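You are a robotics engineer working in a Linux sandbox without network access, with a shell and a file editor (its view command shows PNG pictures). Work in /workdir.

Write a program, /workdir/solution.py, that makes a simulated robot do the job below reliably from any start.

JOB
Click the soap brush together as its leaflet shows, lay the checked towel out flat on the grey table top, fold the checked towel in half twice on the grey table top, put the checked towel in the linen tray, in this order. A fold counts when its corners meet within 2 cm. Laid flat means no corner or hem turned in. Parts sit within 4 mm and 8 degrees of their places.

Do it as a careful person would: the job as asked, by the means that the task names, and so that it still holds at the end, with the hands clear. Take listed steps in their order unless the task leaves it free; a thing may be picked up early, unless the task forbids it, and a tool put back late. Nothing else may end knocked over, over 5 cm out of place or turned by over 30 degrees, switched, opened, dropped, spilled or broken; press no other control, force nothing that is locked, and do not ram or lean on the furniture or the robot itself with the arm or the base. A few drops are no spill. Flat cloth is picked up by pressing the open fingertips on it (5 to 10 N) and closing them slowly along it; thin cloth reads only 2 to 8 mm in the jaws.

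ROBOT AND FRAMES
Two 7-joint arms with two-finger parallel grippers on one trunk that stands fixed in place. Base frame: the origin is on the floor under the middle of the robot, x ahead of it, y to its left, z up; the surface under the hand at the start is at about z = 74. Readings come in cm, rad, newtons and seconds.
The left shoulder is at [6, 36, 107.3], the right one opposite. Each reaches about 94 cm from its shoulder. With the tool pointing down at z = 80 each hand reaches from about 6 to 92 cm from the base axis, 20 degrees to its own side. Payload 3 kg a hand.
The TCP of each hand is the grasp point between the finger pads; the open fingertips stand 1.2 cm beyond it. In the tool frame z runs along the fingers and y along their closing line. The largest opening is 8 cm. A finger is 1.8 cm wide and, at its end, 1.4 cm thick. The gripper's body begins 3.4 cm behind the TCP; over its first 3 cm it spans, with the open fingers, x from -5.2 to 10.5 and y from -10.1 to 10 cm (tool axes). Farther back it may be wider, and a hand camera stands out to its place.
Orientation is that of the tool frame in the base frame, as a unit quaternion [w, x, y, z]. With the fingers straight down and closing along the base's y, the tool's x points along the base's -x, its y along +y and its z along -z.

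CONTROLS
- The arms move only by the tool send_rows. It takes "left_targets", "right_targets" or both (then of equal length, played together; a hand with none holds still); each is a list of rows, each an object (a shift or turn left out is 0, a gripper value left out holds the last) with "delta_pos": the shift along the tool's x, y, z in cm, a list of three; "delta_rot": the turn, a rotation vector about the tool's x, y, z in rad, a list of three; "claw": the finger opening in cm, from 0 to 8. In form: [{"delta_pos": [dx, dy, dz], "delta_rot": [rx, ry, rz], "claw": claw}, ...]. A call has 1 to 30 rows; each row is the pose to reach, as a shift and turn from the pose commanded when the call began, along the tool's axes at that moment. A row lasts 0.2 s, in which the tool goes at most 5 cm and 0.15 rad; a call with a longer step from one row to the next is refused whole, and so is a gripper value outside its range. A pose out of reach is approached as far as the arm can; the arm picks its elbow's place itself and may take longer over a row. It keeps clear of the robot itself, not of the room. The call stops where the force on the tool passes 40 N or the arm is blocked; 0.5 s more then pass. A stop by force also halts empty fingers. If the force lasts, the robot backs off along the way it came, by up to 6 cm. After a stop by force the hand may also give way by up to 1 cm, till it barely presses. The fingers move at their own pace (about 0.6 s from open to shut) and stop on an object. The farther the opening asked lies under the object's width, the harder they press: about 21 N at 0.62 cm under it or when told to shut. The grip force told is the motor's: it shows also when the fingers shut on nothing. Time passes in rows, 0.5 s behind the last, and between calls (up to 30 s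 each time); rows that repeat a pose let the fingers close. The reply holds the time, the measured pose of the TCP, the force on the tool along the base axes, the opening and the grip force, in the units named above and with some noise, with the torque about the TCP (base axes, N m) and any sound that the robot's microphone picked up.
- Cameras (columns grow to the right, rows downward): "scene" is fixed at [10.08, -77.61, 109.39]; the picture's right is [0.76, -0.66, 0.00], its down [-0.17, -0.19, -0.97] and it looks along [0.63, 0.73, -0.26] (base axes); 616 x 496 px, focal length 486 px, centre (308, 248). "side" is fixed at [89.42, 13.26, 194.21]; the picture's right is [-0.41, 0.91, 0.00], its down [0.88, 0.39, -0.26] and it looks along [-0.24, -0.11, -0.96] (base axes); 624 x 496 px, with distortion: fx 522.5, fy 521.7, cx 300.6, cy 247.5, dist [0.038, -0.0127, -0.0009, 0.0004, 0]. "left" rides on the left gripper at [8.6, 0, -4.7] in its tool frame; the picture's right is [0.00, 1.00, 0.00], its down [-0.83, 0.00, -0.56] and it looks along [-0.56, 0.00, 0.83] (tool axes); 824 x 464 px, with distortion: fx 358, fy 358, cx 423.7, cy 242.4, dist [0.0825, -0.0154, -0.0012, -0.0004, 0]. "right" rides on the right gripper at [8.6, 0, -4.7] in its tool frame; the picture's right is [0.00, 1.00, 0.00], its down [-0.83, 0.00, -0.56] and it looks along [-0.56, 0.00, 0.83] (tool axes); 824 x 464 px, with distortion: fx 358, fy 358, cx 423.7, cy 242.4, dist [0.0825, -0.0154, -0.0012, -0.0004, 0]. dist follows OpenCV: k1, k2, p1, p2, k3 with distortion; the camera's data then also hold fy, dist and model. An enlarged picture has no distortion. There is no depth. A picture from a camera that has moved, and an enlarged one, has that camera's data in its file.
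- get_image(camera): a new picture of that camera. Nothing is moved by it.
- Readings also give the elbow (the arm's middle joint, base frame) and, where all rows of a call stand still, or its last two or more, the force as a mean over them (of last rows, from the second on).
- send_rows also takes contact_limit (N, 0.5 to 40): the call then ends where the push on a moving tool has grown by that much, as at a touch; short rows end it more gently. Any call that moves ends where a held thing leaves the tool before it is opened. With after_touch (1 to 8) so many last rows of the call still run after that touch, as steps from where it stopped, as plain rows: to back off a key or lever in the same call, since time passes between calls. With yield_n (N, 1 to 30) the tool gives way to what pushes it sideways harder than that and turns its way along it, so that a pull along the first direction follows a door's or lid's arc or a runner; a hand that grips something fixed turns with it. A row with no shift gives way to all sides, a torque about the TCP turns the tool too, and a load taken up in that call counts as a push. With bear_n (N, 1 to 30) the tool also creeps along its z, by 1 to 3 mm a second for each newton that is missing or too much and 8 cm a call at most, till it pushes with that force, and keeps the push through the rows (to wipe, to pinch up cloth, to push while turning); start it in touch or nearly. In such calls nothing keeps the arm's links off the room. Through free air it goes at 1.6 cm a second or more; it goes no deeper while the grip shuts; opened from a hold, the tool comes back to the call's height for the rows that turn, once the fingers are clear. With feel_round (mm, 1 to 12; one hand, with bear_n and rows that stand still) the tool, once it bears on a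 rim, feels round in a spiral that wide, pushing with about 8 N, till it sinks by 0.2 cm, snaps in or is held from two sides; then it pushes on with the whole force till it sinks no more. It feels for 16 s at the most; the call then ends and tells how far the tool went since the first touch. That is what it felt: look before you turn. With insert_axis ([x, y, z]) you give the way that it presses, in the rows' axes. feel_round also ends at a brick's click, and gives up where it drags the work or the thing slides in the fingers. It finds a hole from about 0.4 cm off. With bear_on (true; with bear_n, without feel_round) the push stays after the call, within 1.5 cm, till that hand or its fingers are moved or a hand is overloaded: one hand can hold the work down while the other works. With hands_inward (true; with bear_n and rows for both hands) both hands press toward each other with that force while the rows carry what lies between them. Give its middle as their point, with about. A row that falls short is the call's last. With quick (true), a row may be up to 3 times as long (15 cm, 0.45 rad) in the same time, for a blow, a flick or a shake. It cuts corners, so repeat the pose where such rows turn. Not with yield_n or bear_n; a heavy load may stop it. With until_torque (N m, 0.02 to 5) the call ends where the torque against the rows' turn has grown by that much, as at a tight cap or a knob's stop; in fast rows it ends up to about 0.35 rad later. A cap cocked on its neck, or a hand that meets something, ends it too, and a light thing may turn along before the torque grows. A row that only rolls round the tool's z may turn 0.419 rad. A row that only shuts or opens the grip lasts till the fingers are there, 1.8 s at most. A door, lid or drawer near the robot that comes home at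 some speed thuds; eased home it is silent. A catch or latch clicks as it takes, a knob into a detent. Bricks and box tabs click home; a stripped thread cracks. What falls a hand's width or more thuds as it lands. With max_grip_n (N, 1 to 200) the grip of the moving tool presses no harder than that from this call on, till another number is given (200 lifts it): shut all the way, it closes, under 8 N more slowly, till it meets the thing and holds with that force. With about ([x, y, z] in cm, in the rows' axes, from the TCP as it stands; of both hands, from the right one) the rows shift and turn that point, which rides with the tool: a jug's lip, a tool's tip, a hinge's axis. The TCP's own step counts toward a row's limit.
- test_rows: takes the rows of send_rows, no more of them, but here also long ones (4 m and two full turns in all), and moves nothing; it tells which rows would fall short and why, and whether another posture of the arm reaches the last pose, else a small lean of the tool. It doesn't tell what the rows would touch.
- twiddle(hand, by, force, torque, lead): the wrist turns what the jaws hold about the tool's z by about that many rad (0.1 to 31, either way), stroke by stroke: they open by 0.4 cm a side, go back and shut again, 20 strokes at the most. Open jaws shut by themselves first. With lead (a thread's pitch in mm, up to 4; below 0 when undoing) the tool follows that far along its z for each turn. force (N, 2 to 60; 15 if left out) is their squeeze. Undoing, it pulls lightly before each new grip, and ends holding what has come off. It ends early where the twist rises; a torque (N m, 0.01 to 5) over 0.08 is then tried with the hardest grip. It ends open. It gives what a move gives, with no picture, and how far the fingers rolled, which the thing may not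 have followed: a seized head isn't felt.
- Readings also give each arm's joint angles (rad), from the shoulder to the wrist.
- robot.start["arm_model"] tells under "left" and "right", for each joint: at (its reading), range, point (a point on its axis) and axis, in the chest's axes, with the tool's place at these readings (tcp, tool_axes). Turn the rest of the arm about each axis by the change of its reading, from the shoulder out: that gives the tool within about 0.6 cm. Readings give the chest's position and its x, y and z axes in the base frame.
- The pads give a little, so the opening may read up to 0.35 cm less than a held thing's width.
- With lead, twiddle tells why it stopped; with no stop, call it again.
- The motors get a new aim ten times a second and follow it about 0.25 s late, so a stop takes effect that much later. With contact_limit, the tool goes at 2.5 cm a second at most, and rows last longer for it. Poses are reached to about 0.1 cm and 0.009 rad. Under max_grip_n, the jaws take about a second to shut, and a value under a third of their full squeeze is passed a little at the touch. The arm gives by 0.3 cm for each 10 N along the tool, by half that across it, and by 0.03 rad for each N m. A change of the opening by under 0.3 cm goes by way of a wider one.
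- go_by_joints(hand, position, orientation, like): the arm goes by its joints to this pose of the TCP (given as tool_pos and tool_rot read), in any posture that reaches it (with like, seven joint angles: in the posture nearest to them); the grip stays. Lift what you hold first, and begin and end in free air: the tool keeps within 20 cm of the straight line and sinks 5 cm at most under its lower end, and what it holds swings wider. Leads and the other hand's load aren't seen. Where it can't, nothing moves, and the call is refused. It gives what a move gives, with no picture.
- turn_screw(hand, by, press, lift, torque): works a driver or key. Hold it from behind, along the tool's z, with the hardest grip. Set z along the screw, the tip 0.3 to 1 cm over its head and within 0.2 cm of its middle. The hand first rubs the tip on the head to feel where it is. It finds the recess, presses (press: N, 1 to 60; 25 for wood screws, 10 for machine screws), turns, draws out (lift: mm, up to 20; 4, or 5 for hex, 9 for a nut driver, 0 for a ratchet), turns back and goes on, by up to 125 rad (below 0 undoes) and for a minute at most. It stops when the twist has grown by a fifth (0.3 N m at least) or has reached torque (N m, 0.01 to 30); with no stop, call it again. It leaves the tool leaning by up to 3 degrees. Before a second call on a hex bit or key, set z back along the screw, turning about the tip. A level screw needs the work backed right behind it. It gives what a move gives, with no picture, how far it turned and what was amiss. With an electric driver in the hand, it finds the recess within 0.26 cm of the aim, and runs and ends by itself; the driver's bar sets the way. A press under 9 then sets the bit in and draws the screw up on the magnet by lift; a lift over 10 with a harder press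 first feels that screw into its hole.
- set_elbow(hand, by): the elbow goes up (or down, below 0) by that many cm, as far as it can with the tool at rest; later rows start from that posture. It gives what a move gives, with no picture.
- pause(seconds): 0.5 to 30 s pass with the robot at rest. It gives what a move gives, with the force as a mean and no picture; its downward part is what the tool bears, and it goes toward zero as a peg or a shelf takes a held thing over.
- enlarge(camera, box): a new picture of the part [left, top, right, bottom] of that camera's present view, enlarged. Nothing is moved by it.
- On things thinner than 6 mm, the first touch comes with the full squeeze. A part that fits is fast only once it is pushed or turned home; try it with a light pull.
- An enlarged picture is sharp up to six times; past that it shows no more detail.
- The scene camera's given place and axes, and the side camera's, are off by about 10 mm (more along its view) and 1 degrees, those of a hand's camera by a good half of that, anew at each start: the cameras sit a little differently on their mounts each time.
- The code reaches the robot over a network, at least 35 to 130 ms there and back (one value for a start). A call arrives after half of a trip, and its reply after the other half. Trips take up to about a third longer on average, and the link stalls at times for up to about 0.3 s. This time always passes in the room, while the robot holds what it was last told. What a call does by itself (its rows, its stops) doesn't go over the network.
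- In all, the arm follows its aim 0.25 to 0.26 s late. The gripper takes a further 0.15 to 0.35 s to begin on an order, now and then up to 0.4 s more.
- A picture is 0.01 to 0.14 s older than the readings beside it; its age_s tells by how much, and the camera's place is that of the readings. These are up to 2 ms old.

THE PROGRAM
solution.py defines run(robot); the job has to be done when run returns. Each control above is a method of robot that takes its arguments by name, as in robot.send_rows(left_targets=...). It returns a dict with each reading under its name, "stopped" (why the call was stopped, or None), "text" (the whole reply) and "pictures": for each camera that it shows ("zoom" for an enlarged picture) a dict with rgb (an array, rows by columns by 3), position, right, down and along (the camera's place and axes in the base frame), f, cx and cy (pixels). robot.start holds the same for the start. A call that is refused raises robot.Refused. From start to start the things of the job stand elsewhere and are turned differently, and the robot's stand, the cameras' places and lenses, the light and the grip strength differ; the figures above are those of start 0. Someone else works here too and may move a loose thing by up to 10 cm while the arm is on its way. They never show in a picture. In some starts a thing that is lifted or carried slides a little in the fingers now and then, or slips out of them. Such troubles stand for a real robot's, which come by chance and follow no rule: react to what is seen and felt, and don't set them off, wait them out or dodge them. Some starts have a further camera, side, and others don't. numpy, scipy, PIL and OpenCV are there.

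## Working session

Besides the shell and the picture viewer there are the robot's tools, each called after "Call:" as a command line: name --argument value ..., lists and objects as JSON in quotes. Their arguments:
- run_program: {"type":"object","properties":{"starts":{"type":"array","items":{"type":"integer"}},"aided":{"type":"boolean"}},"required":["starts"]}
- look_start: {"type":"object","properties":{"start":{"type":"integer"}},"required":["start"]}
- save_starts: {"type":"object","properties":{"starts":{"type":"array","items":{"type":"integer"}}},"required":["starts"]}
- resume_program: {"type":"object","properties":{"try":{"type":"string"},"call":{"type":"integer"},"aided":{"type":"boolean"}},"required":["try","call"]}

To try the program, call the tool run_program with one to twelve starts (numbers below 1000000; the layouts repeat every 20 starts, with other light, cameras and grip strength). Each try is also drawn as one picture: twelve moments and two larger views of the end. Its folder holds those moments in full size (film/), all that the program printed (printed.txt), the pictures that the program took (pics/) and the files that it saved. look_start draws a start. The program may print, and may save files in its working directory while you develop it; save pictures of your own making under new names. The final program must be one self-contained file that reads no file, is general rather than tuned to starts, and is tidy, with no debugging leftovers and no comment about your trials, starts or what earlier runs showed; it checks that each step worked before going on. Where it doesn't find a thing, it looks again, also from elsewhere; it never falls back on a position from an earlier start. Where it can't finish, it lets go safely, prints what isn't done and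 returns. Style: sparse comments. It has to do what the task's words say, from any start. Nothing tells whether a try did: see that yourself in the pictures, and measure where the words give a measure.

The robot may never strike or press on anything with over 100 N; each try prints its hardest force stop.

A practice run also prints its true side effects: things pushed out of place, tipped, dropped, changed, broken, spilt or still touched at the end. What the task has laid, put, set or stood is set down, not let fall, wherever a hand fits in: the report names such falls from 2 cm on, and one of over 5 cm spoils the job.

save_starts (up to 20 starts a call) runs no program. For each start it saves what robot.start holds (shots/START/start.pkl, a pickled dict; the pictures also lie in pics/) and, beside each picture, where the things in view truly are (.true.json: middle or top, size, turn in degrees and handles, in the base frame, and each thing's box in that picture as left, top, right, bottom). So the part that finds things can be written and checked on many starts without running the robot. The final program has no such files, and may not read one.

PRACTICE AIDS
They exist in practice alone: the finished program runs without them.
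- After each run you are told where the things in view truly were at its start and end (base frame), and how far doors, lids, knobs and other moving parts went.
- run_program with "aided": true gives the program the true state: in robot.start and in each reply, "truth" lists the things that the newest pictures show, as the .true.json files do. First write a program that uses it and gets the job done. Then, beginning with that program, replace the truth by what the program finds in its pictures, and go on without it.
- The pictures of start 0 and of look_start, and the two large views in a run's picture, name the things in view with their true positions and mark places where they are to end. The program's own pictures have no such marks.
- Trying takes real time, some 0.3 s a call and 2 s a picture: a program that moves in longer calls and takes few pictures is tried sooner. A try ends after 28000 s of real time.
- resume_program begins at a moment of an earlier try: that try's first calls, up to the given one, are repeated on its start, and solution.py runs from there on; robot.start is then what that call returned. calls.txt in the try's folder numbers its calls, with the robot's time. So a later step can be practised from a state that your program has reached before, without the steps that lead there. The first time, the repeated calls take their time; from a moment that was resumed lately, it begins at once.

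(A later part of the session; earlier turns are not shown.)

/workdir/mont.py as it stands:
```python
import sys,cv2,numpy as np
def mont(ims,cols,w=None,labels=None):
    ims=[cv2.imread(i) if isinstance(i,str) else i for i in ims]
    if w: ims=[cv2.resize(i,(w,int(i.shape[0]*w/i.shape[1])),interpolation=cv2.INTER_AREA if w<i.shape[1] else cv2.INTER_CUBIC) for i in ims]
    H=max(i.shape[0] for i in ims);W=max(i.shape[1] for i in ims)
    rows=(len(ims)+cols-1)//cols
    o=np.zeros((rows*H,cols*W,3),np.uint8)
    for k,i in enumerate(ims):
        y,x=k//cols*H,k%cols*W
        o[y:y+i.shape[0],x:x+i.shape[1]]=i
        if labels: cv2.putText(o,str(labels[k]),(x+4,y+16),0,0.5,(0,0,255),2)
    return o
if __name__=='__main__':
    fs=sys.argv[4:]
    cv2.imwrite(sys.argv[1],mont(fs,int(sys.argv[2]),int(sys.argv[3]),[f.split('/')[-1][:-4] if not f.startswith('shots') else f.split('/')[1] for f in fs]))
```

Call:
run_program --starts '[10]' --aided true

```text
start 10: the program ran to its end; ended at 9 s after 12 calls; force stops 0; side effects: none; picture: runs/002_start10/film.png
truly, at the start (base frame, cm): brush dish middle [52.5, 22.1, 75.0], turned -77.0 degrees; bristle head middle [60.2, 7.0, 76.1], turned -24.0 degrees; brush seal middle [62.1, 33.2, 74.9], turned -78.0 degrees; soap chamber middle [38.2, 12.2, 76.2], turned 28.0 degrees; push top middle [34.7, 24.3, 74.9], turned 58.0 degrees; checked towel middle [55.9, -7.8, 76.0], its own corners [[52.2, 2.9, 74.1], [59.6, -4.5, 74.2], [62.4, -5.7, 74.1], [44.7, -15.4, 74.5]], 21% lying open; grey table top top [62.7, -9.8, 74.0], turned -90.0 degrees; linen tray top [53.2, -42.1, 74.6], turned -87.0 degrees; ring rest middle [62.1, 33.2, 74.3], turned -78.0 degrees; soap brush leaflet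 middle [79.9, 11.9, 87.3], turned -88.0 degrees; linen tray middle [53.2, -42.1, 75.4], turned -87.0 degrees
truly, at the end (base frame, cm): brush dish middle [52.5, 22.1, 75.0], turned -77.0 degrees; bristle head middle [60.2, 7.0, 76.1], turned -24.0 degrees; brush seal middle [62.1, 33.2, 74.9], turned -78.0 degrees; soap chamber middle [38.2, 12.2, 76.2], turned 28.0 degrees; push top middle [34.7, 24.3, 74.9], turned 58.0 degrees; checked towel middle [55.9, -7.8, 76.0], its own corners [[52.2, 2.9, 74.1], [59.6, -4.5, 74.2], [62.4, -5.7, 74.1], [44.7, -15.4, 74.5]], 21% lying open; grey table top top [62.7, -9.8, 74.0], turned -90.0 degrees; linen tray top [53.2, -42.1, 74.6], turned -87.0 degrees; ring rest middle [62.1, 33.2, 74.3], turned -78.0 degrees; soap brush leaflet middle [79.9, 11.9, 87.3], turned -88.0 degrees; linen tray middle [53.2, -42.1, 75.4], turned -87.0 degrees
 0.093, 2.283, 0.03, 1.15, 0.363]
right_elbow: [4.63, -35.38, 139.94]
right joints allow a turn about the tool's z of: [1.745, -4.189]
chest position: [0.01, 0.0, 107.28]
chest axes: [[1.0, 0.0, 0.0], [0.0, 1.0, 0.0], [0.0, 0.0, 1.0]] dict_keys(['stopped', 'text', 'time', 'left_tool_pos', 'left_tool_rot', 'left_contact_force', 'left_wrist_torque', 'left_gripper_width', 'left_grip_force', 'left_joint angles', 'left_elbow', 'right_tool_pos', 'right_tool_rot', 'right_contact_force', 'right_wrist_torque', 'right_gripper_width', 'right_grip_force', 'right_joint angles', 'right_elbow', "right joints allow a turn about the tool's z of", 'chest position', 'chest axes', 'truth', 'pictures']) dict_keys([])
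0.9185361862182617 taken dict_keys(['stopped', 'text', 'taken', 'truth', 'pictures']) dict_keys(['right'])
0.6946389675140381 2.03 times; it has an f, cx and cy of its own dict_keys(['stopped', 'text', '2.03 times; it has an f, cx and cy of its own', 'truth', 'pictures']) (460, 824, 3)
2.0051984786987305 time: 8.6
left_tool_pos: [61.79, 22.98, 98.02]
left_tool_rot: [0.0, 0.0, 1.0, 0.0]
left_contact_force: [0.6, -0.1, -0.2]
left_mean force: [-0.01, -0.06, 0.03]
left_wrist_torque: [-0.02, 0.03, -0.01]
left_gripper_width: 8.02
left_grip_force: 0.2
left_joint angles: [0.15, 0.178, 0.082, 2.087, -0.019, 0.876, 0.243]
left_elbow: [19.56, 33.33, 136.71]
right_tool_pos: [48.64, -18.6, 111.1]
right_tool_rot: [0.0, 0.0, 1.0, 0.0]
right_contact_force: [0.8, 0.3, 0.0]
right_mean force: [0.01, -0.15, -0.01]
right_wrist_torque: [0.0, 0.01, 0.01]
right_gripper_width: 8.01
right_grip_force: 0.1
right_joint angles: [0.288, -0.293, 0.093, 2.283, 0.03, 1.15, 0.363]
right_elbow: [4.63, -35.38, 139.94]
chest position: [0.01, 0.0, 107.28]
chest axes: [[1.0, 0.0, 0.0], [0.0, 1.0, 0.0], [0.0, 0.0, 1.0]] dict_keys(['stopped', 'text', 'time', 'left_tool_pos', 'left_tool_rot', 'left_contact_force', 'left_mean force', 'left_wrist_torque', 'left_gripper_width', 'left_grip_force', 'left_joint angles', 'left_elbow', 'right_tool_pos', 'right_tool_rot', 'right_contact_force', 'right_mean force', 'right_wrist_torque', 'right_gripper_width', 'right_grip_force', 'right_joint angles', 'right_elbow', 'chest position', 'chest axes', 'truth', 'pictures'])
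0.6391515731811523 right hand would fall short: row 4, 5, 6 (row 4: the arm is stretched; short by 4.0 cm and 0.0 rad; no clear posture reaches the last pose from here) dict_keys(['stopped', 'text', 'right hand would fall short', 'truth', 'pictures'])
```

```bash
cd /workdir; ls runs runs/002_start10 runs/002_start10/*/; head -c 3500 runs/002_start10/printed.txt; cat runs/002_start10/calls.txt | cut -c1-200; python3 mont.py v/a.jpg 3 600 runs/002_start10/pics/*zoom.png
```

```text
runs:
002_start10

runs/002_start10:
calls.txt
film
film.png
pics
printed.txt
solution.py

runs/002_start10/film/:
00_0s.png
01_0s.png
02_0s.png
03_9s.png
04_9s.png
05_9s.png
06_9s.png
07_9s.png
08_9s.png
09_9s.png
10_9s.png
11_9s.png

runs/002_start10/pics/:
000_left.json
000_left.png
000_right.json
000_right.png
000_scene.json
000_scene.png
000_side.json
000_side.png
001_zoom.json
001_zoom.png
002_zoom.json
002_zoom.png
003_zoom.json
003_zoom.png
004_zoom.json
004_zoom.png
005_zoom.json
005_zoom.png
006_zoom.json
006_zoom.png
007_zoom.json
007_zoom.png
009_right.json
009_right.png
010_zoom.json
010_zoom.png
/workdir/runs/002_start10 ['Refused', 'start']
[{'name': 'brush dish', 'centre': [52.5, 22.1, 75.0], 'size': [8.6, 8.6, 2.0], 'yaw': -77.0, 'tilt': 0, 'foot_top_z': [74.0, 76.0]}, {'name': 'bristle head', 'centre': [60.2, 7.0, 76.1], 'size': [5.4, 5.4, 4.3], 'yaw': -24.0, 'tilt': 0, 'foot_top_z': [74.0, 78.3]}, {'name': 'brush seal', 'centre': [62.1, 33.2, 74.9], 'size': [4.8, 4.8, 0.4], 'yaw': -78.0, 'tilt': 0, 'foot_top_z': [74.7, 75.1]}, {'name': 'soap chamber', 'centre': [38.2, 12.2, 76.2], 'size': [5.2, 5.2, 4.4], 'yaw': 28.0, 'tilt': 0, 'foot_top_z': [74.0, 78.4]}, {'name': 'push top', 'centre': [34.7, 24.3, 74.9], 'size': [3.6, 3.6, 1.9], 'yaw': 58.0, 'tilt': 0, 'foot_top_z': [74.0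, 75.9]}, {'name': 'checked towel', 'centre': [55.9, -7.8, 76.0], 'corners': [[44.7, -15.4, 74.5], [62.7, -16.0, 79.4], [60.2, 1.7, 74.3], [48.5, 2.5, 74.6]], 'top_z': 79.8, 'own_corners': [[52.2, 2.9, 74.1], [59.6, -4.5, 74.2], [62.4, -5.7, 74.1], [44.7, -15.4, 74.5]], 'lies_open': 0.21}, {'name': 'grey table top', 'top': [62.7, -9.8, 74.0], 'size': [96.0, 61.5], 'yaw': -90.0}, {'name': 'linen tray', 'top': [53.2, -42.1, 74.6], 'size': [21.3, 29.3], 'yaw': -87.0}, {'name': 'ring rest', 'centre': [62.1, 33.2, 74.3], 'size': [4.4, 7.4, 0.7], 'yaw': -78.0, 'tilt': 0, 'foot_top_z': [74.0, 74.7]}, {'name': 'soap brush leaflet', 'centre': [79.9, 11.9, 87.3], 'size': [42.0, 19.3, 26.5], 'yaw': -88.0, 'tilt': 0, 'foot_top_z': [74.0, 100.5]}, {'name': 'linen tray', 'centre': [53.2, -42.1, 75.4], 'size': [22.5, 30.5, 2.8], 'yaw': -87.0, 'tilt': 0, 'foot_top_z': [74.0, 76.8]}]
2.16 times; it has an f, cx and cy of its own {'position': array([  5.86,  77.6 , 108.81]), 'right': array([-0.8325, -0.554 ,  0.    ]), 'down': array([-0.1689,  0.2539, -0.9524]), 'along': array([ 0.5276, -0.7929, -0.3049]), 'f': 1303.3, 'cx': 664.2, 'cy': 297.6, 'age_s': 0.118} (496, 616, 3) dict_keys(['stopped', 'text', '2.16 times; it has an f, cx and cy of its own', 'truth', 'pictures'])
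brush dish 0.421828031539917 (496, 616, 3) None
bristle head 0.4300251007080078 (496, 616, 3) None
brush seal 0.4000523090362549 (496, 616, 3) None
soap chamber 0.8069095611572266 (496, 616, 3) None
push top 0.4355030059814453 (496, 616, 3) None
checked towel 0.465714693069458 (496, 616, 3) None
1.1862094402313232 time: 2.9
left_tool_pos: [61.79, 22.98, 98.02]
left_tool_rot: [0.0, 0.0, 1.0, 0.0]
left_contact_force: [1.1, 0.1, 0.1]
left_wrist_torque: [0.01, 0.01, 0.01]
left_gripper_width: 8.02
left_grip_force: 0.1
left_joint angles: [0.15, 0.178, 0.082, 2.087, -0.019, 0.876, 0.243]
left_elbow: [19.56, 33.33, 136.71]
right_tool_pos: [48.63, -18.61, 111.12]
right_tool_rot: [0.0, 0.0, 1.0, 0.0]
right_contact_force: [0.1, 0.1, 0.2]
right_wrist_torque: [-0.01, 0.0, 0.0]
right_gripper_width: 8.01
right_grip_force: 0.0
right_joint angles: [0.288, -0.293, 0.093, 2.283, 0.03, 1.15, 0.363]
right_elbow: [4.63, -35.38, 139.94]
right joints allow a turn about the tool's z of: [1.745, -4.189]
chest position: [0.01, 0.0, 107.28]
chest axes: [[1.0, 0.0, 0.0], [0.0, 1.0, 0.0], [0.0, 0.0, 1.0]] dict_keys(['stopped', 'text', 'time', 'left_tool_pos', 'left_tool_rot', 'left_contact_force', 'left_wrist_torque', 'left_gripper_width', 'left_grip_force', 'left_joint angles', 'left_elbow', 'right_tool_pos', 'right_tool_rot', 'right_contact_force', 'right_wrist_torque', 'right_gripper_width', 'right_grip_force', 'right_joint angles', 'right_elbow', "right joints allow a turn about the tool's z of", 'chest position', 'chest axes',1 0.1 s enlarge
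2 0.1 s enlarge
3 0.2 s enlarge
4 0.2 s enlarge
5 0.3 s enlarge
6 0.3 s enlarge
7 0.4 s enlarge
8 2.9 s send_rows
9 3.0 s get_image
10 3.0 s enlarge
11 8.6 s pause
12 8.6 s test_rows
```

View /workdir/v/a.jpg

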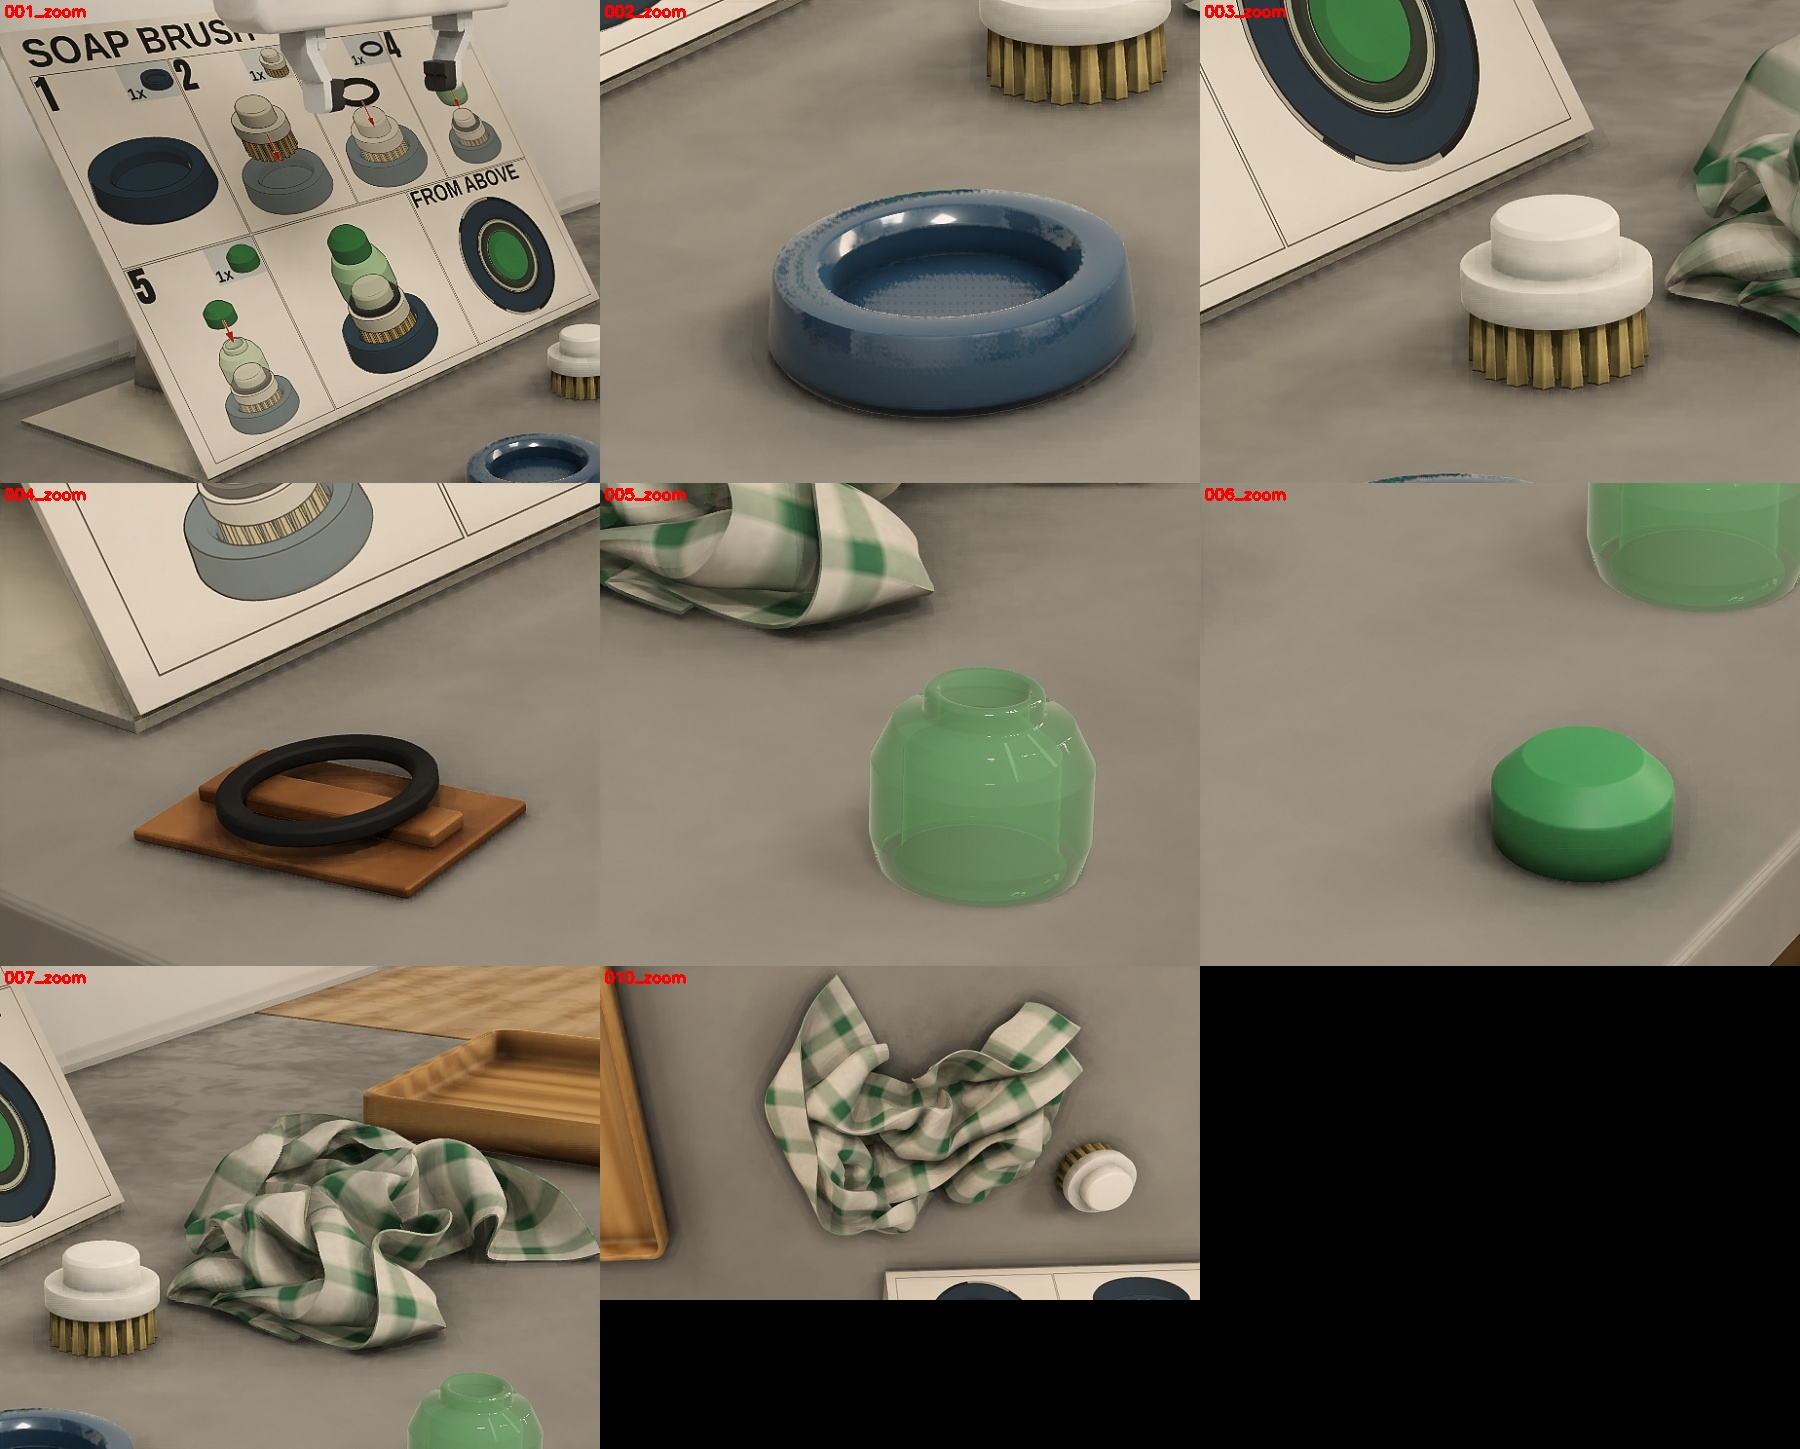

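```bash
cd /workdir; mkdir -p src; cat > src/a_base.py <<'E'
import math

import cv2
import numpy as np
from scipy import ndimage, optimize
from scipy.spatial.transform import Rotation

HANDS = ("left", "right")
OTHER = {"left": "right", "right": "left"}
SIDE = {"left": 1.0, "right": -1.0}
DOWN = np.diag([-1.0, 1.0, -1.0])
UP = np.array([0.0, 0.0, 1.0])
TIP = 1.2


class Failed(Exception):
    """A step could not be done."""


def unit(v):
    v = np.asarray(v, float)
    return v / max(np.linalg.norm(v), 1e-9)


def dist(a, b):
    return float(np.linalg.norm(np.asarray(a, float) - np.asarray(b, float)))


def at(xy, z):
    return np.array([xy[0], xy[1], z], float)


def heading(angle):
    return np.array([math.cos(angle), math.sin(angle)])


def bearing(v):
    return math.atan2(v[1], v[0])


def wrap(angle, period=2 * math.pi):
    return (angle + period / 2) % period - period / 2


def turn(vector):
    return Rotation.from_rotvec(np.asarray(vector, float)).as_matrix()


def rotvec(matrix):
    return Rotation.from_matrix(matrix).as_rotvec()


def down(yaw=0.0, pitch=0.0):
    """Fingers down, turned by yaw; a positive pitch swings the tips ahead."""
    return turn([0, 0, yaw]) @ turn([0, -pitch, 0]) @ DOWN


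class Arms:
    """Moves both hands to poses given in the base frame."""

    def __init__(self, robot):
        self.robot = robot
        self.last = robot.start
        self.aim = {h: self.pose(h) for h in HANDS}

    def pose(self, hand):
        w, x, y, z = self.last[hand + "_tool_rot"]
        return (np.array(self.last[hand + "_tool_pos"], float),
                Rotation.from_quat([x, y, z, w]).as_matrix())

    def pos(self, hand):
        return self.pose(hand)[0]

    def rot(self, hand):
        return self.aim[hand][1]

    def width(self, hand):
        return float(self.last[hand + "_gripper_width"])

    def force(self, hand):
        return np.array(self.last.get(hand + "_mean force", self.last[hand + "_contact_force"]), float)

    def send(self, rows, **options):
        """Plays rows of (position, rotation, opening or None); returns why they stopped, if they did."""
        count = max(len(r) for r in rows.values())
        rows = {h: r + [r[-1]] * (count - len(r)) for h, r in rows.items()}
        for first in range(0, count, 30):
            targets = {}
            for hand, poses in rows.items():
                p0, r0 = self.aim[hand]
                targets[hand + "_targets"] = out = []
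                for p, r, claw in poses[first:first + 30]:
                    out.append({"delta_pos": (r0.T @ (p - p0)).tolist(), "delta_rot": rotvec(r0.T @ r).tolist()})
                    if claw is not None:
                        out[-1]["claw"] = float(np.clip(claw, 0, 8))
            self.last = self.robot.send_rows(**targets, **options)
            loose = self.last["stopped"] or "bear_n" in options or "yield_n" in options
            for hand, poses in rows.items():
                p, r, _ = poses[min(first + 30, count) - 1]
                q, s = self.pose(hand)
                off = dist(p, q) > 0.8 or np.linalg.norm(rotvec(r.T @ s)) > 0.05
                self.aim[hand] = (q, s) if loose or off else (np.array(p, float), r)
            if self.last["stopped"]:
                return self.last["stopped"]
        return None

    def move(self, *legs, speed=22.0, spin=0.7, claw=None, hold=0, **options):
        """Each leg maps hands to a position or to (position, rotation); the legs run one after another."""
        hands = {h for leg in legs for h in leg} | set(claw or ())
        now = {h: self.aim[h] for h in hands}
        rows = {h: [] for h in hands}
        for leg in legs:
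            goal = dict(now)
            for h, g in leg.items():
                goal[h] = (np.asarray(g[0], float), g[1]) if isinstance(g, tuple) else (np.asarray(g, float), now[h][1])
            swing = {h: rotvec(now[h][1].T @ goal[h][1]) for h in hands}
            steps = max(max(dist(now[h][0], goal[h][0]) / speed, np.linalg.norm(swing[h]) / spin) for h in hands)
            steps = max(1, math.ceil(steps / 0.2))
            for h in hands:
                for k in np.arange(1, steps + 1) / steps:
                    rows[h].append((now[h][0] + k * (goal[h][0] - now[h][0]), now[h][1] @ turn(k * swing[h]),
                                    (claw or {}).get(h)))
            now = goal
        return self.send({h: r + [r[-1]] * hold for h, r in rows.items()}, **options)

    def go(self, hand, *stops, claw=None, **options):
        return self.move(*({hand: s} for s in stops), claw=None if claw is None else {hand: claw}, **options)

    def grip(self, openings, rows=1, **options):
        return self.send({h: [(*self.aim[h], w)] * rows for h, w in openings.items()}, **options)

    def wait(self, seconds):
        self.last = self.robot.pause(seconds=seconds)
E
cat > dev.py <<'E'
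import sys,glob,time,pickle,json
for _f in sorted(glob.glob('/workdir/src/*.py')):
    exec(compile(open(_f).read(),_f,'exec'))
np.set_printoptions(precision=2,suppress=True,linewidth=200)
T0=time.time()
def truth(r):
    return {t['name']:t for t in r.get('truth',[])}
def log(A,tag,hands=HANDS):
    r=A.last
    extra=[l for l in r['text'].split('\n') if not l.startswith(('left_','right_','chest','time','left joints','right joints'))]
    print(f"[{time.time()-T0:.0f}|{r['time']}] {tag}", *(f"{h[0]}:{r[h+'_tool_pos']} w{r[h+'_gripper_width']} g{r[h+'_grip_force']} F{A.force(h)}" for h in hands), r['stopped'] or '', extra or '')
def pj(c,p):
    d=np.array(p)-c['position']; z=d@c['along']
    return c['cx']+c['f']*(d@c['right'])/z, c['cy']+c['f']*(d@c['down'])/z, z
def zoom(robot,cam,p,half,c=None):
    c=c or robot.get_image(camera=cam)['pictures'][cam]
    u,v,z=pj(c,p); h=half*c['f']/z
    H,W=c['rgb'].shape[:2]
    return robot.enlarge(camera=cam,box=[int(max(0,u-h)),int(max(0,v-h)),int(min(W,u+h)),int(min(H,v+h))])
E
cat > solution.py <<'E'
exec(open('/workdir/dev.py').read())
def run(robot):
    A=Arms(robot); T=truth(robot.start); sc=robot.start['pictures']['scene']
    tw=T['checked towel']; C=np.array(tw['own_corners']); mid=np.array(tw['centre'])
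    A.move({'left':[50,35,110]})
    h='right'; c=C[3]; inw=unit((mid-c)[:2]); g=c[:2]+2.0*inw
    yaw=wrap(bearing(inw),math.pi)
    A.go(h,(at(g,90),down(yaw)),at(g,77),claw=4); log(A,'above')
    A.go(h,at(g,74.5),contact_limit=4); log(A,'touch')
    zoom(robot,'scene',at(g,76),10,sc); robot.get_image(camera=h)
    p,r=A.aim[h]
    A.send({h:[(p,r,w) for w in [4,3.5,3,2.5,2,1.5,1,.5,0,0,0,0]]},bear_n=6); log(A,'pinched')
    robot.get_image(camera=h)
    A.go(h,at(g,95),(np.array([50,-8,137.]),down(0))); log(A,'lifted')
    A.wait(1); log(A,'w')
    r=zoom(robot,'scene',[50,-8,108],35,sc); print(truth(r).get('checked towel'))
    robot.get_image(camera=h)
    A.go('left',(np.array([50,35,112.]),down(-math.pi/2,0.9))); log(A,'look')
    r=robot.get_image(camera='left'); print(truth(r).get('checked towel'))
    for y in (0.8,1.6,-0.8,-1.6):
        A.go(h,(A.aim[h][0],down(y))); log(A,'turn')
        r=robot.get_image(camera='left'); print(truth(r).get('checked towel'))
E
```

```text
(no output)
```

Call:
run_program --starts '[10]' --aided true

```text
start 10: the program ran to its end; ended at 30 s after 21 calls; force stops 0; side effects: none; picture: runs/003_start10/film.png
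truly, at the start (base frame, cm): brush dish middle [52.5, 22.1, 75.0], turned -77.0 degrees; bristle head middle [60.2, 7.0, 76.1], turned -24.0 degrees; brush seal middle [62.1, 33.2, 74.9], turned -78.0 degrees; soap chamber middle [38.2, 12.2, 76.2], turned 28.0 degrees; push top middle [34.7, 24.3, 74.9], turned 58.0 degrees; checked towel middle [55.9, -7.8, 76.0], its own corners [[52.2, 2.9, 74.1], [59.6, -4.5, 74.2], [62.4, -5.7, 74.1], [44.7, -15.4, 74.5]], 21% lying open; grey table top top [62.7, -9.8, 74.0], turned -90.0 degrees; linen tray top [53.2, -42.1, 74.6], turned -87.0 degrees; ring rest middle [62.1, 33.2, 74.3], turned -78.0 degrees; soap brush leaflet middle [79.9, 11.9, 87.3], turned -88.0 degrees; linen tray middle [53.2, -42.1, 75.4], turned -87.0 degrees
truly, at the end (base frame, cm): brush dish middle [52.5, 22.1, 75.0], turned -77.0 degrees; bristle head middle [60.2, 7.0, 76.1], turned -24.0 degrees; brush seal middle [62.1, 33.2, 74.9], turned -78.0 degrees; soap chamber middle [38.2, 12.2, 76.2], turned 28.0 degrees; push top middle [34.7, 24.3, 74.9], turned 58.0 degrees; checked towel middle [55.8, -7.8, 76.0], its own corners [[52.2, 2.9, 74.1], [59.6, -4.5, 74.2], [62.4, -5.8, 74.1], [44.2, -14.0, 74.1]], 21% lying open; grey table top top [62.7, -9.8, 74.0], turned -90.0 degrees; linen tray top [53.2, -42.1, 74.6], turned -87.0 degrees; ring rest middle [62.1, 33.2, 74.3], turned -78.0 degrees
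2 g0.0 F[ 0.2  0.6 -0.4] r:[50.17, -8.2, 136.67] w0.0 g26.8 F[ 0.2 -0.3 -1.3]  
[24|14.6] w l:[49.92, 35.04, 109.99] w8.02 g0.1 F[-0.01 -0.09  0.15] r:[50.16, -8.21, 136.67] w0.0 g26.9 F[ 0.05 -0.01 -0.09]  
{'name': 'checked towel', 'centre': [55.8, -7.8, 76.0], 'corners': [[45.0, -15.4, 74.3], [61.3, -16.9, 74.8], [60.2, 1.7, 74.3], [48.5, 2.5, 74.6]], 'top_z': 80.2, 'own_corners': [[52.2, 2.9, 74.1], [59.6, -4.5, 74.2], [62.4, -5.8, 74.1], [44.2, -14.0, 74.1]], 'lies_open': 0.21}
[29|17.9] look l:[49.93, 34.99, 111.98] w8.02 g0.1 F[0.2 1.2 0. ] r:[50.15, -8.22, 136.68] w0.0 g27.2 F[0.  0.4 1. ]  
{'name': 'checked towel', 'centre': [55.8, -7.8, 76.0], 'corners': [[45.0, -15.4, 74.3], [61.3, -16.9, 74.8], [60.2, 1.7, 74.3], [48.5, 2.5, 74.6]], 'top_z': 80.2, 'own_corners': [[52.2, 2.9, 74.1], [59.6, -4.5, 74.2], [62.4, -5.8, 74.1], [44.2, -14.0, 74.1]], 'lies_open': 0.21}
[32|19.7] turn l:[49.96, 35.03, 111.95] w8.02 g0.0 F[ 0.7  0.6 -1.1] r:[50.19, -8.14, 136.74] w0.0 g27.2 F[1.1 0.3 0.1]  
{'name': 'checked towel', 'centre': [55.8, -7.8, 76.0], 'corners': [[45.0, -15.4, 74.3], [61.3, -16.9, 74.8], [60.2, 1.7, 74.3], [48.5, 2.5, 74.6]], 'top_z': 80.2, 'own_corners': [[52.2, 2.9, 74.1], [59.6, -4.5, 74.2], [62.4, -5.8, 74.1], [44.2, -14.0, 74.1]], 'lies_open': 0.21}
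[35|21.5] turn l:[49.94, 35.03, 111.96] w8.02 g0.1 F[-0.7  0.4  0.5] r:[50.22, -8.11, 136.73] w0.0 g27.3 F[ 0.1 -0.2  0.2]  
{'name': 'checked towel', 'centre': [55.8, -7.8, 76.0], 'corners': [[45.0, -15.4, 74.3], [61.3, -16.9, 74.8], [60.2, 1.7, 74.3], [48.5, 2.5, 74.6]], 'top_z': 80.2, 'own_corners': [[52.2, 2.9, 74.1], [59.6, -4.5, 74.2], [62.4, -5.8, 74.1], [44.2, -14.0, 74.1]], 'lies_open': 0.21}
[38|25.7] turn l:[49.94, 35.02, 111.97] w8.02 g0.1 F[ 0.2 -0.1  0.4] r:[50.23, -8.09, 136.71] w0.0 g27.4 F[ 0.5 -0.5 -0.2]  
{'name': 'checked towel', 'centre': [55.8, -7.8, 76.0], 'corners': [[45.0, -15.4, 74.3], [61.3, -16.9, 74.8], [60.2, 1.7, 74.3], [48.5, 2.5, 74.6]], 'top_z': 80.2, 'own_corners': [[52.2, 2.9, 74.1], [59.6, -4.5, 74.2], [62.4, -5.8, 74.1], [44.2, -14.0, 74.1]], 'lies_open': 0.21}
[43|30.2] turn l:[49.96, 35.02, 111.96] w8.02 g0.1 F[0.2 0.5 0.2] r:[50.24, -8.1, 136.72] w0.0 g26.8 F[-1.  -1.3 -0.4]  
{'name': 'checked towel', 'centre': [55.8, -7.8, 76.0], 'corners': [[45.0, -15.4, 74.3], [61.3, -16.9, 74.8], [60.2, 1.7, 74.3], [48.5, 2.5, 74.6]], 'top_z': 80.2, 'own_corners': [[52.2, 2.9, 74.1], [59.6, -4.5, 74.2], [62.4, -5.8, 74.1], [44.2, -14.0, 74.1]], 'lies_open': 0.21}
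```

```bash
cd /workdir; R=runs/003_start10; head -5 $R/printed.txt; ls $R/pics/*.png | sed -n 5,10p; python3 mont.py v/a.jpg 2 700 $(ls $R/pics/*.png | sed -n 5,10p)
```

```text
[4|3.7] above l:[49.9, 35.03, 110.0] w8.02 g0.1 F[ 0.4 -0.1 -0.1] r:[46.16, -14.52, 77.03] w4.0 g0.1 F[-0.2  0.4  0.7]  
[9|5.3] touch l:[49.91, 35.04, 110.0] w8.02 g0.0 F[-0.3 -0.3  0.6] r:[46.09, -14.42, 75.42] w4.0 g0.0 F[0.1 0.8 1.7] stopped in row 1 (right hand): the force on the tool changed by as much as was asked; the commanded pose now lies on the row's line, as far along as the tool got ["stopped in row 1 (right hand): the force on the tool changed by as much as was asked; the commanded pose now lies on the row's line, as far along as the tool got"]
[19|9.3] pinched l:[49.91, 35.04, 110.0] w8.02 g0.0 F[ 0.17  0.04 -0.04] r:[46.17, -14.44, 75.39] w0.0 g27.3 F[-0.23 -0.41  5.45]  
[23|13.1] lifted l:[49.93, 35.06, 109.99] w8.02 g0.0 F[ 0.2  0.6 -0.4] r:[50.17, -8.2, 136.67] w0.0 g26.8 F[ 0.2 -0.3 -1.3]  
[24|14.6] w l:[49.92, 35.04, 109.99] w8.02 g0.1 F[-0.01 -0.09  0.15] r:[50.16, -8.21, 136.67] w0.0 g26.9 F[ 0.05 -0.01 -0.09]  
runs/003_start10/pics/005_zoom.png
runs/003_start10/pics/006_right.png
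runs/003_start10/pics/008_right.png
runs/003_start10/pics/012_zoom.png
runs/003_start10/pics/013_right.png
runs/003_start10/pics/015_left.png
```

View /workdir/v/a.jpg

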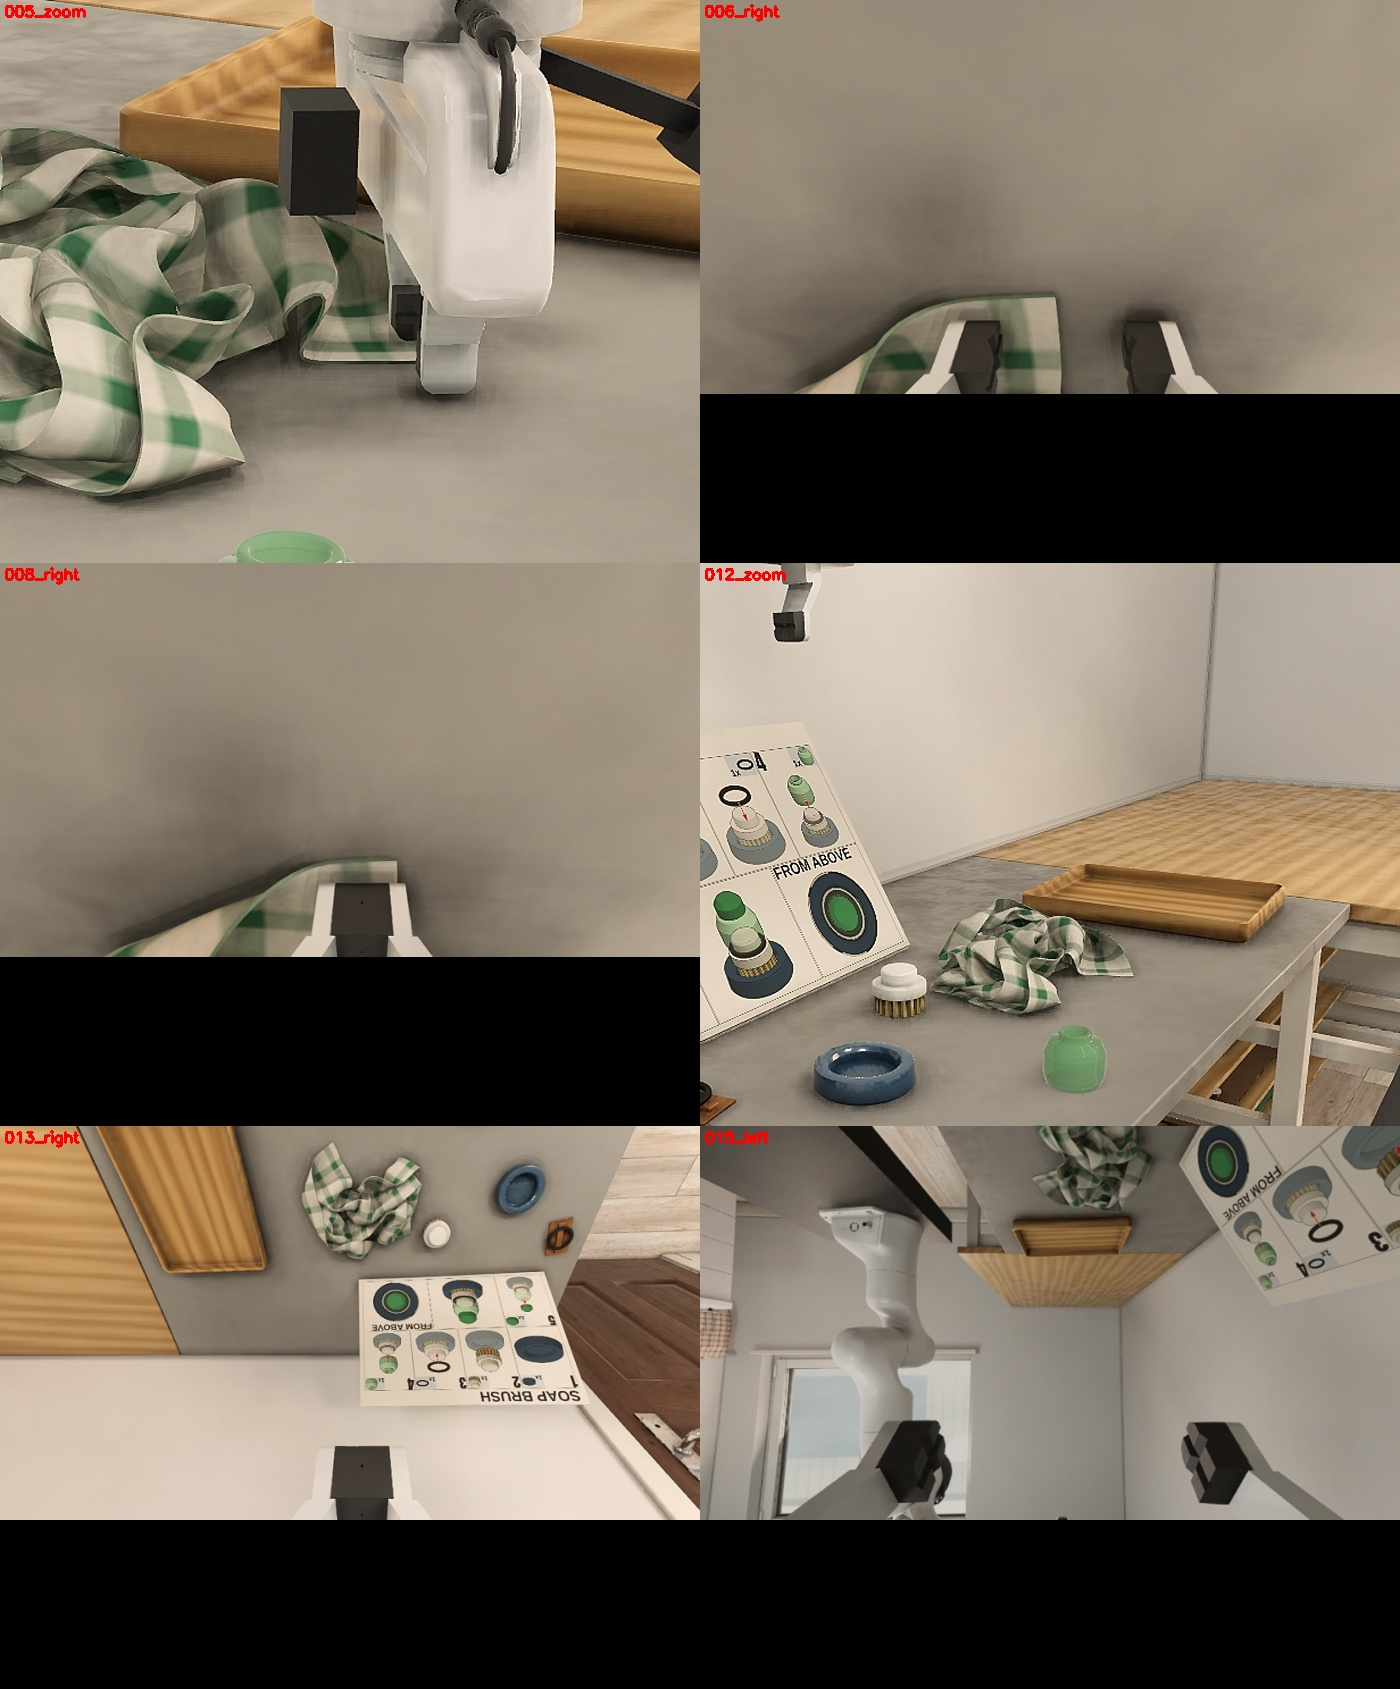

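```bash
cd /workdir; cat >> dev.py <<'E'
import builtins,os
_LOG=open('log.txt','a',buffering=1) if '/runs/' in os.getcwd() else sys.stdout
def print(*a,**k): builtins.print(*a,file=_LOG,**k)
def tw(r):
    t=truth(r).get('checked towel')
    return t and (t['own_corners'],t['lies_open'])
E
python3 - <<'E'
s=open('/workdir/solution.py').read()
s=s.replace("inw=unit((mid-c)[:2]); g=c[:2]+2.0*inw","inw=heading(0); g=c[:2]+3.0*inw").replace("claw=4","claw=3").replace("[4,3.5,3,","[3,3,3,").replace("truth(r).get('checked towel')","tw(r)").replace("0.9))","0.9))")
open('/workdir/solution.py','w').write(s)
s=open('/workdir/dev.py').read()
s=s.replace("r['stopped'] or '', extra or ''","[e[:150] for e in extra] or ''")
open('/workdir/dev.py','w').write(s)
E
```

```text
(no output)
```

Call:
run_program --starts '[10]' --aided true

```text
start 10: the program crashed; ended at 14 s after 10 calls; force stops 0; side effects: none; picture: runs/004_start10/film.png
truly, at the start (base frame, cm): brush dish middle [52.5, 22.1, 75.0], turned -77.0 degrees; bristle head middle [60.2, 7.0, 76.1], turned -24.0 degrees; brush seal middle [62.1, 33.2, 74.9], turned -78.0 degrees; soap chamber middle [38.2, 12.2, 76.2], turned 28.0 degrees; push top middle [34.7, 24.3, 74.9], turned 58.0 degrees; checked towel middle [55.9, -7.8, 76.0], its own corners [[52.2, 2.9, 74.1], [59.6, -4.5, 74.2], [62.4, -5.7, 74.1], [44.7, -15.4, 74.5]], 21% lying open; grey table top top [62.7, -9.8, 74.0], turned -90.0 degrees; linen tray top [53.2, -42.1, 74.6], turned -87.0 degrees; ring rest middle [62.1, 33.2, 74.3], turned -78.0 degrees; soap brush leaflet middle [79.9, 11.9, 87.3], turned -88.0 degrees; linen tray middle [53.2, -42.1, 75.4], turned -87.0 degrees
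truly, at the end (base frame, cm): brush dish middle [52.5, 22.1, 75.0], turned -77.0 degrees; bristle head middle [60.2, 7.0, 76.1], turned -24.0 degrees; brush seal middle [62.1, 33.2, 74.9], turned -78.0 degrees; soap chamber middle [38.2, 12.2, 76.2], turned 28.0 degrees; push top middle [34.7, 24.3, 74.9], turned 58.0 degrees; checked towel middle [55.8, -7.8, 76.0], its own corners [[52.2, 2.9, 74.1], [59.6, -4.5, 74.2], [62.4, -5.7, 74.1], [44.0, -14.8, 74.1]], 21% lying open; grey table top top [62.7, -9.8, 74.0], turned -90.0 degrees; linen tray top [53.2, -42.1, 74.6], turned -87.0 degrees; ring rest middle [62.1, 33.2, 74.3], turned -78.0 degrees
Traceback (most recent call last):
  File "solution.py", line 16, in run
    r=zoom(robot,'scene',[50,-8,108],35,sc); print(tw(r))
                                                   ~~^^^
TypeError: 'dict' object is not callable
```

```bash
cd /workdir; R=$(ls -d runs/* | tail -1); cat $R/log.txt; python3 mont.py v/a.jpg 3 640 $(ls $R/pics/*.png | sed -n 6,14p)
```

```text
[2|3.3] above l:[49.9, 35.03, 110.01] w8.02 g0.1 F[ 0.4 -0.1 -0.1] r:[47.67, -15.44, 77.05] w3.03 g0.1 F[-0.2  0.3  0.6] 
[6|4.9] touch l:[49.91, 35.04, 110.0] w8.02 g0.0 F[-0.2 -0.3  0.6] r:[47.69, -15.4, 75.47] w3.03 g0.0 F[0.1 0.7 2.5] ["stopped in row 1 (right hand): the force on the tool changed by as much as was asked; the commanded pose now lies on the row's line, as far along as t"]
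[14|8.3] pinched l:[49.91, 35.04, 109.99] w8.02 g0.0 F[ 0.19  0.04 -0.05] r:[47.65, -15.41, 75.44] w0.02 g27.5 F[ 0.13 -0.55  5.45] 
[19|12.1] lifted l:[49.92, 35.05, 109.99] w8.02 g0.1 F[ 1.  -0.3  0. ] r:[50.34, -8.42, 136.76] w0.02 g27.4 F[ 0.4  0.  -0.1] 
[20|13.7] w l:[49.92, 35.05, 109.99] w8.02 g0.0 F[-0.07  0.11 -0.03] r:[50.33, -8.41, 136.76] w0.02 g27.3 F[ 0.03 -0.06  0.15] 
```

View /workdir/v/a.jpg

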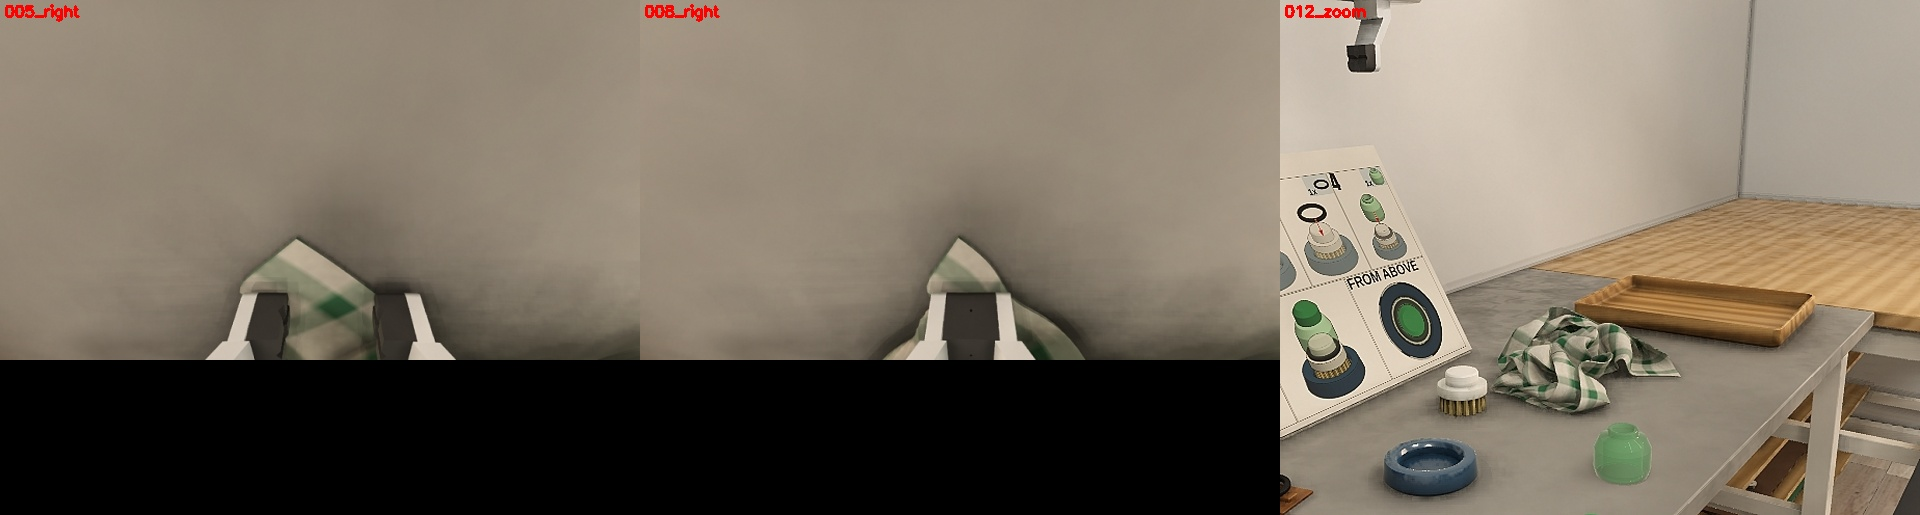

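```bash
cd /workdir; cat >> dev.py <<'E'
def xpinch(A,h,g,yaw,op=6,f=8,step=0.5,pics=True,z0=82,pitch=0):
    robot=A.robot
    A.go(h,(at(g,max(z0,A.aim[h][0][2]-5)),down(yaw,pitch)),at(g,76.5),claw=op)
    A.go(h,at(g,74.5),contact_limit=4)
    if pics: robot.get_image(camera=h)
    p,r=A.aim[h]
    A.send({h:[(p,r,w) for w in [op]*3+list(np.arange(op,0,-step))+[0]*4]},bear_n=f); log(A,f'pinched op{op} f{f}',[h])
    if pics: robot.get_image(camera=h)
    return A.width(h)
E
cat > solution.py <<'E'
exec(open('/workdir/dev.py').read())
def run(robot):
    A=Arms(robot); T=truth(robot.start); sc=robot.start['pictures']['scene']
    C=np.array(T['checked towel']['own_corners'])
    A.move({'left':[50,35,110]})
    h='right'; c=C[3]; g=c[:2]+4.0*heading(0)
    if xpinch(A,h,g,math.pi/2,5)<0.08:
        A.go(h,at(g,85),claw=8)
        g=c[:2]+5.0*heading(0)
        xpinch(A,h,g,0,7)
    A.go(h,at(g,95),(np.array([50,-8,137.]),down(0))); log(A,'lifted')
    A.wait(1); log(A,'w')
    r=zoom(robot,'scene',[50,-8,108],35,sc); print(tw(r))
    robot.get_image(camera=h)
    A.go('left',(np.array([50,35,112.]),down(-math.pi/2,0.9))); log(A,'look')
    r=robot.get_image(camera='left'); print(tw(r))
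    for y in (0.8,1.6,-0.8):
        A.go(h,(A.aim[h][0],down(y))); log(A,'turn')
        r=robot.get_image(camera='left'); print(tw(r))
E
cat > show.sh <<'E'
#!/bin/bash
# show.sh run-substring first last cols width
cd /workdir
R=$(ls -d runs/*$1* | tail -1)
python3 mont.py v/a.jpg ${4:-3} ${5:-560} $(ls $R/pics/*.png | grep -v /000_ | sed -n ${2:-1},${3:-12}p)
E
chmod +x show.sh
```

```text
(no output)
```

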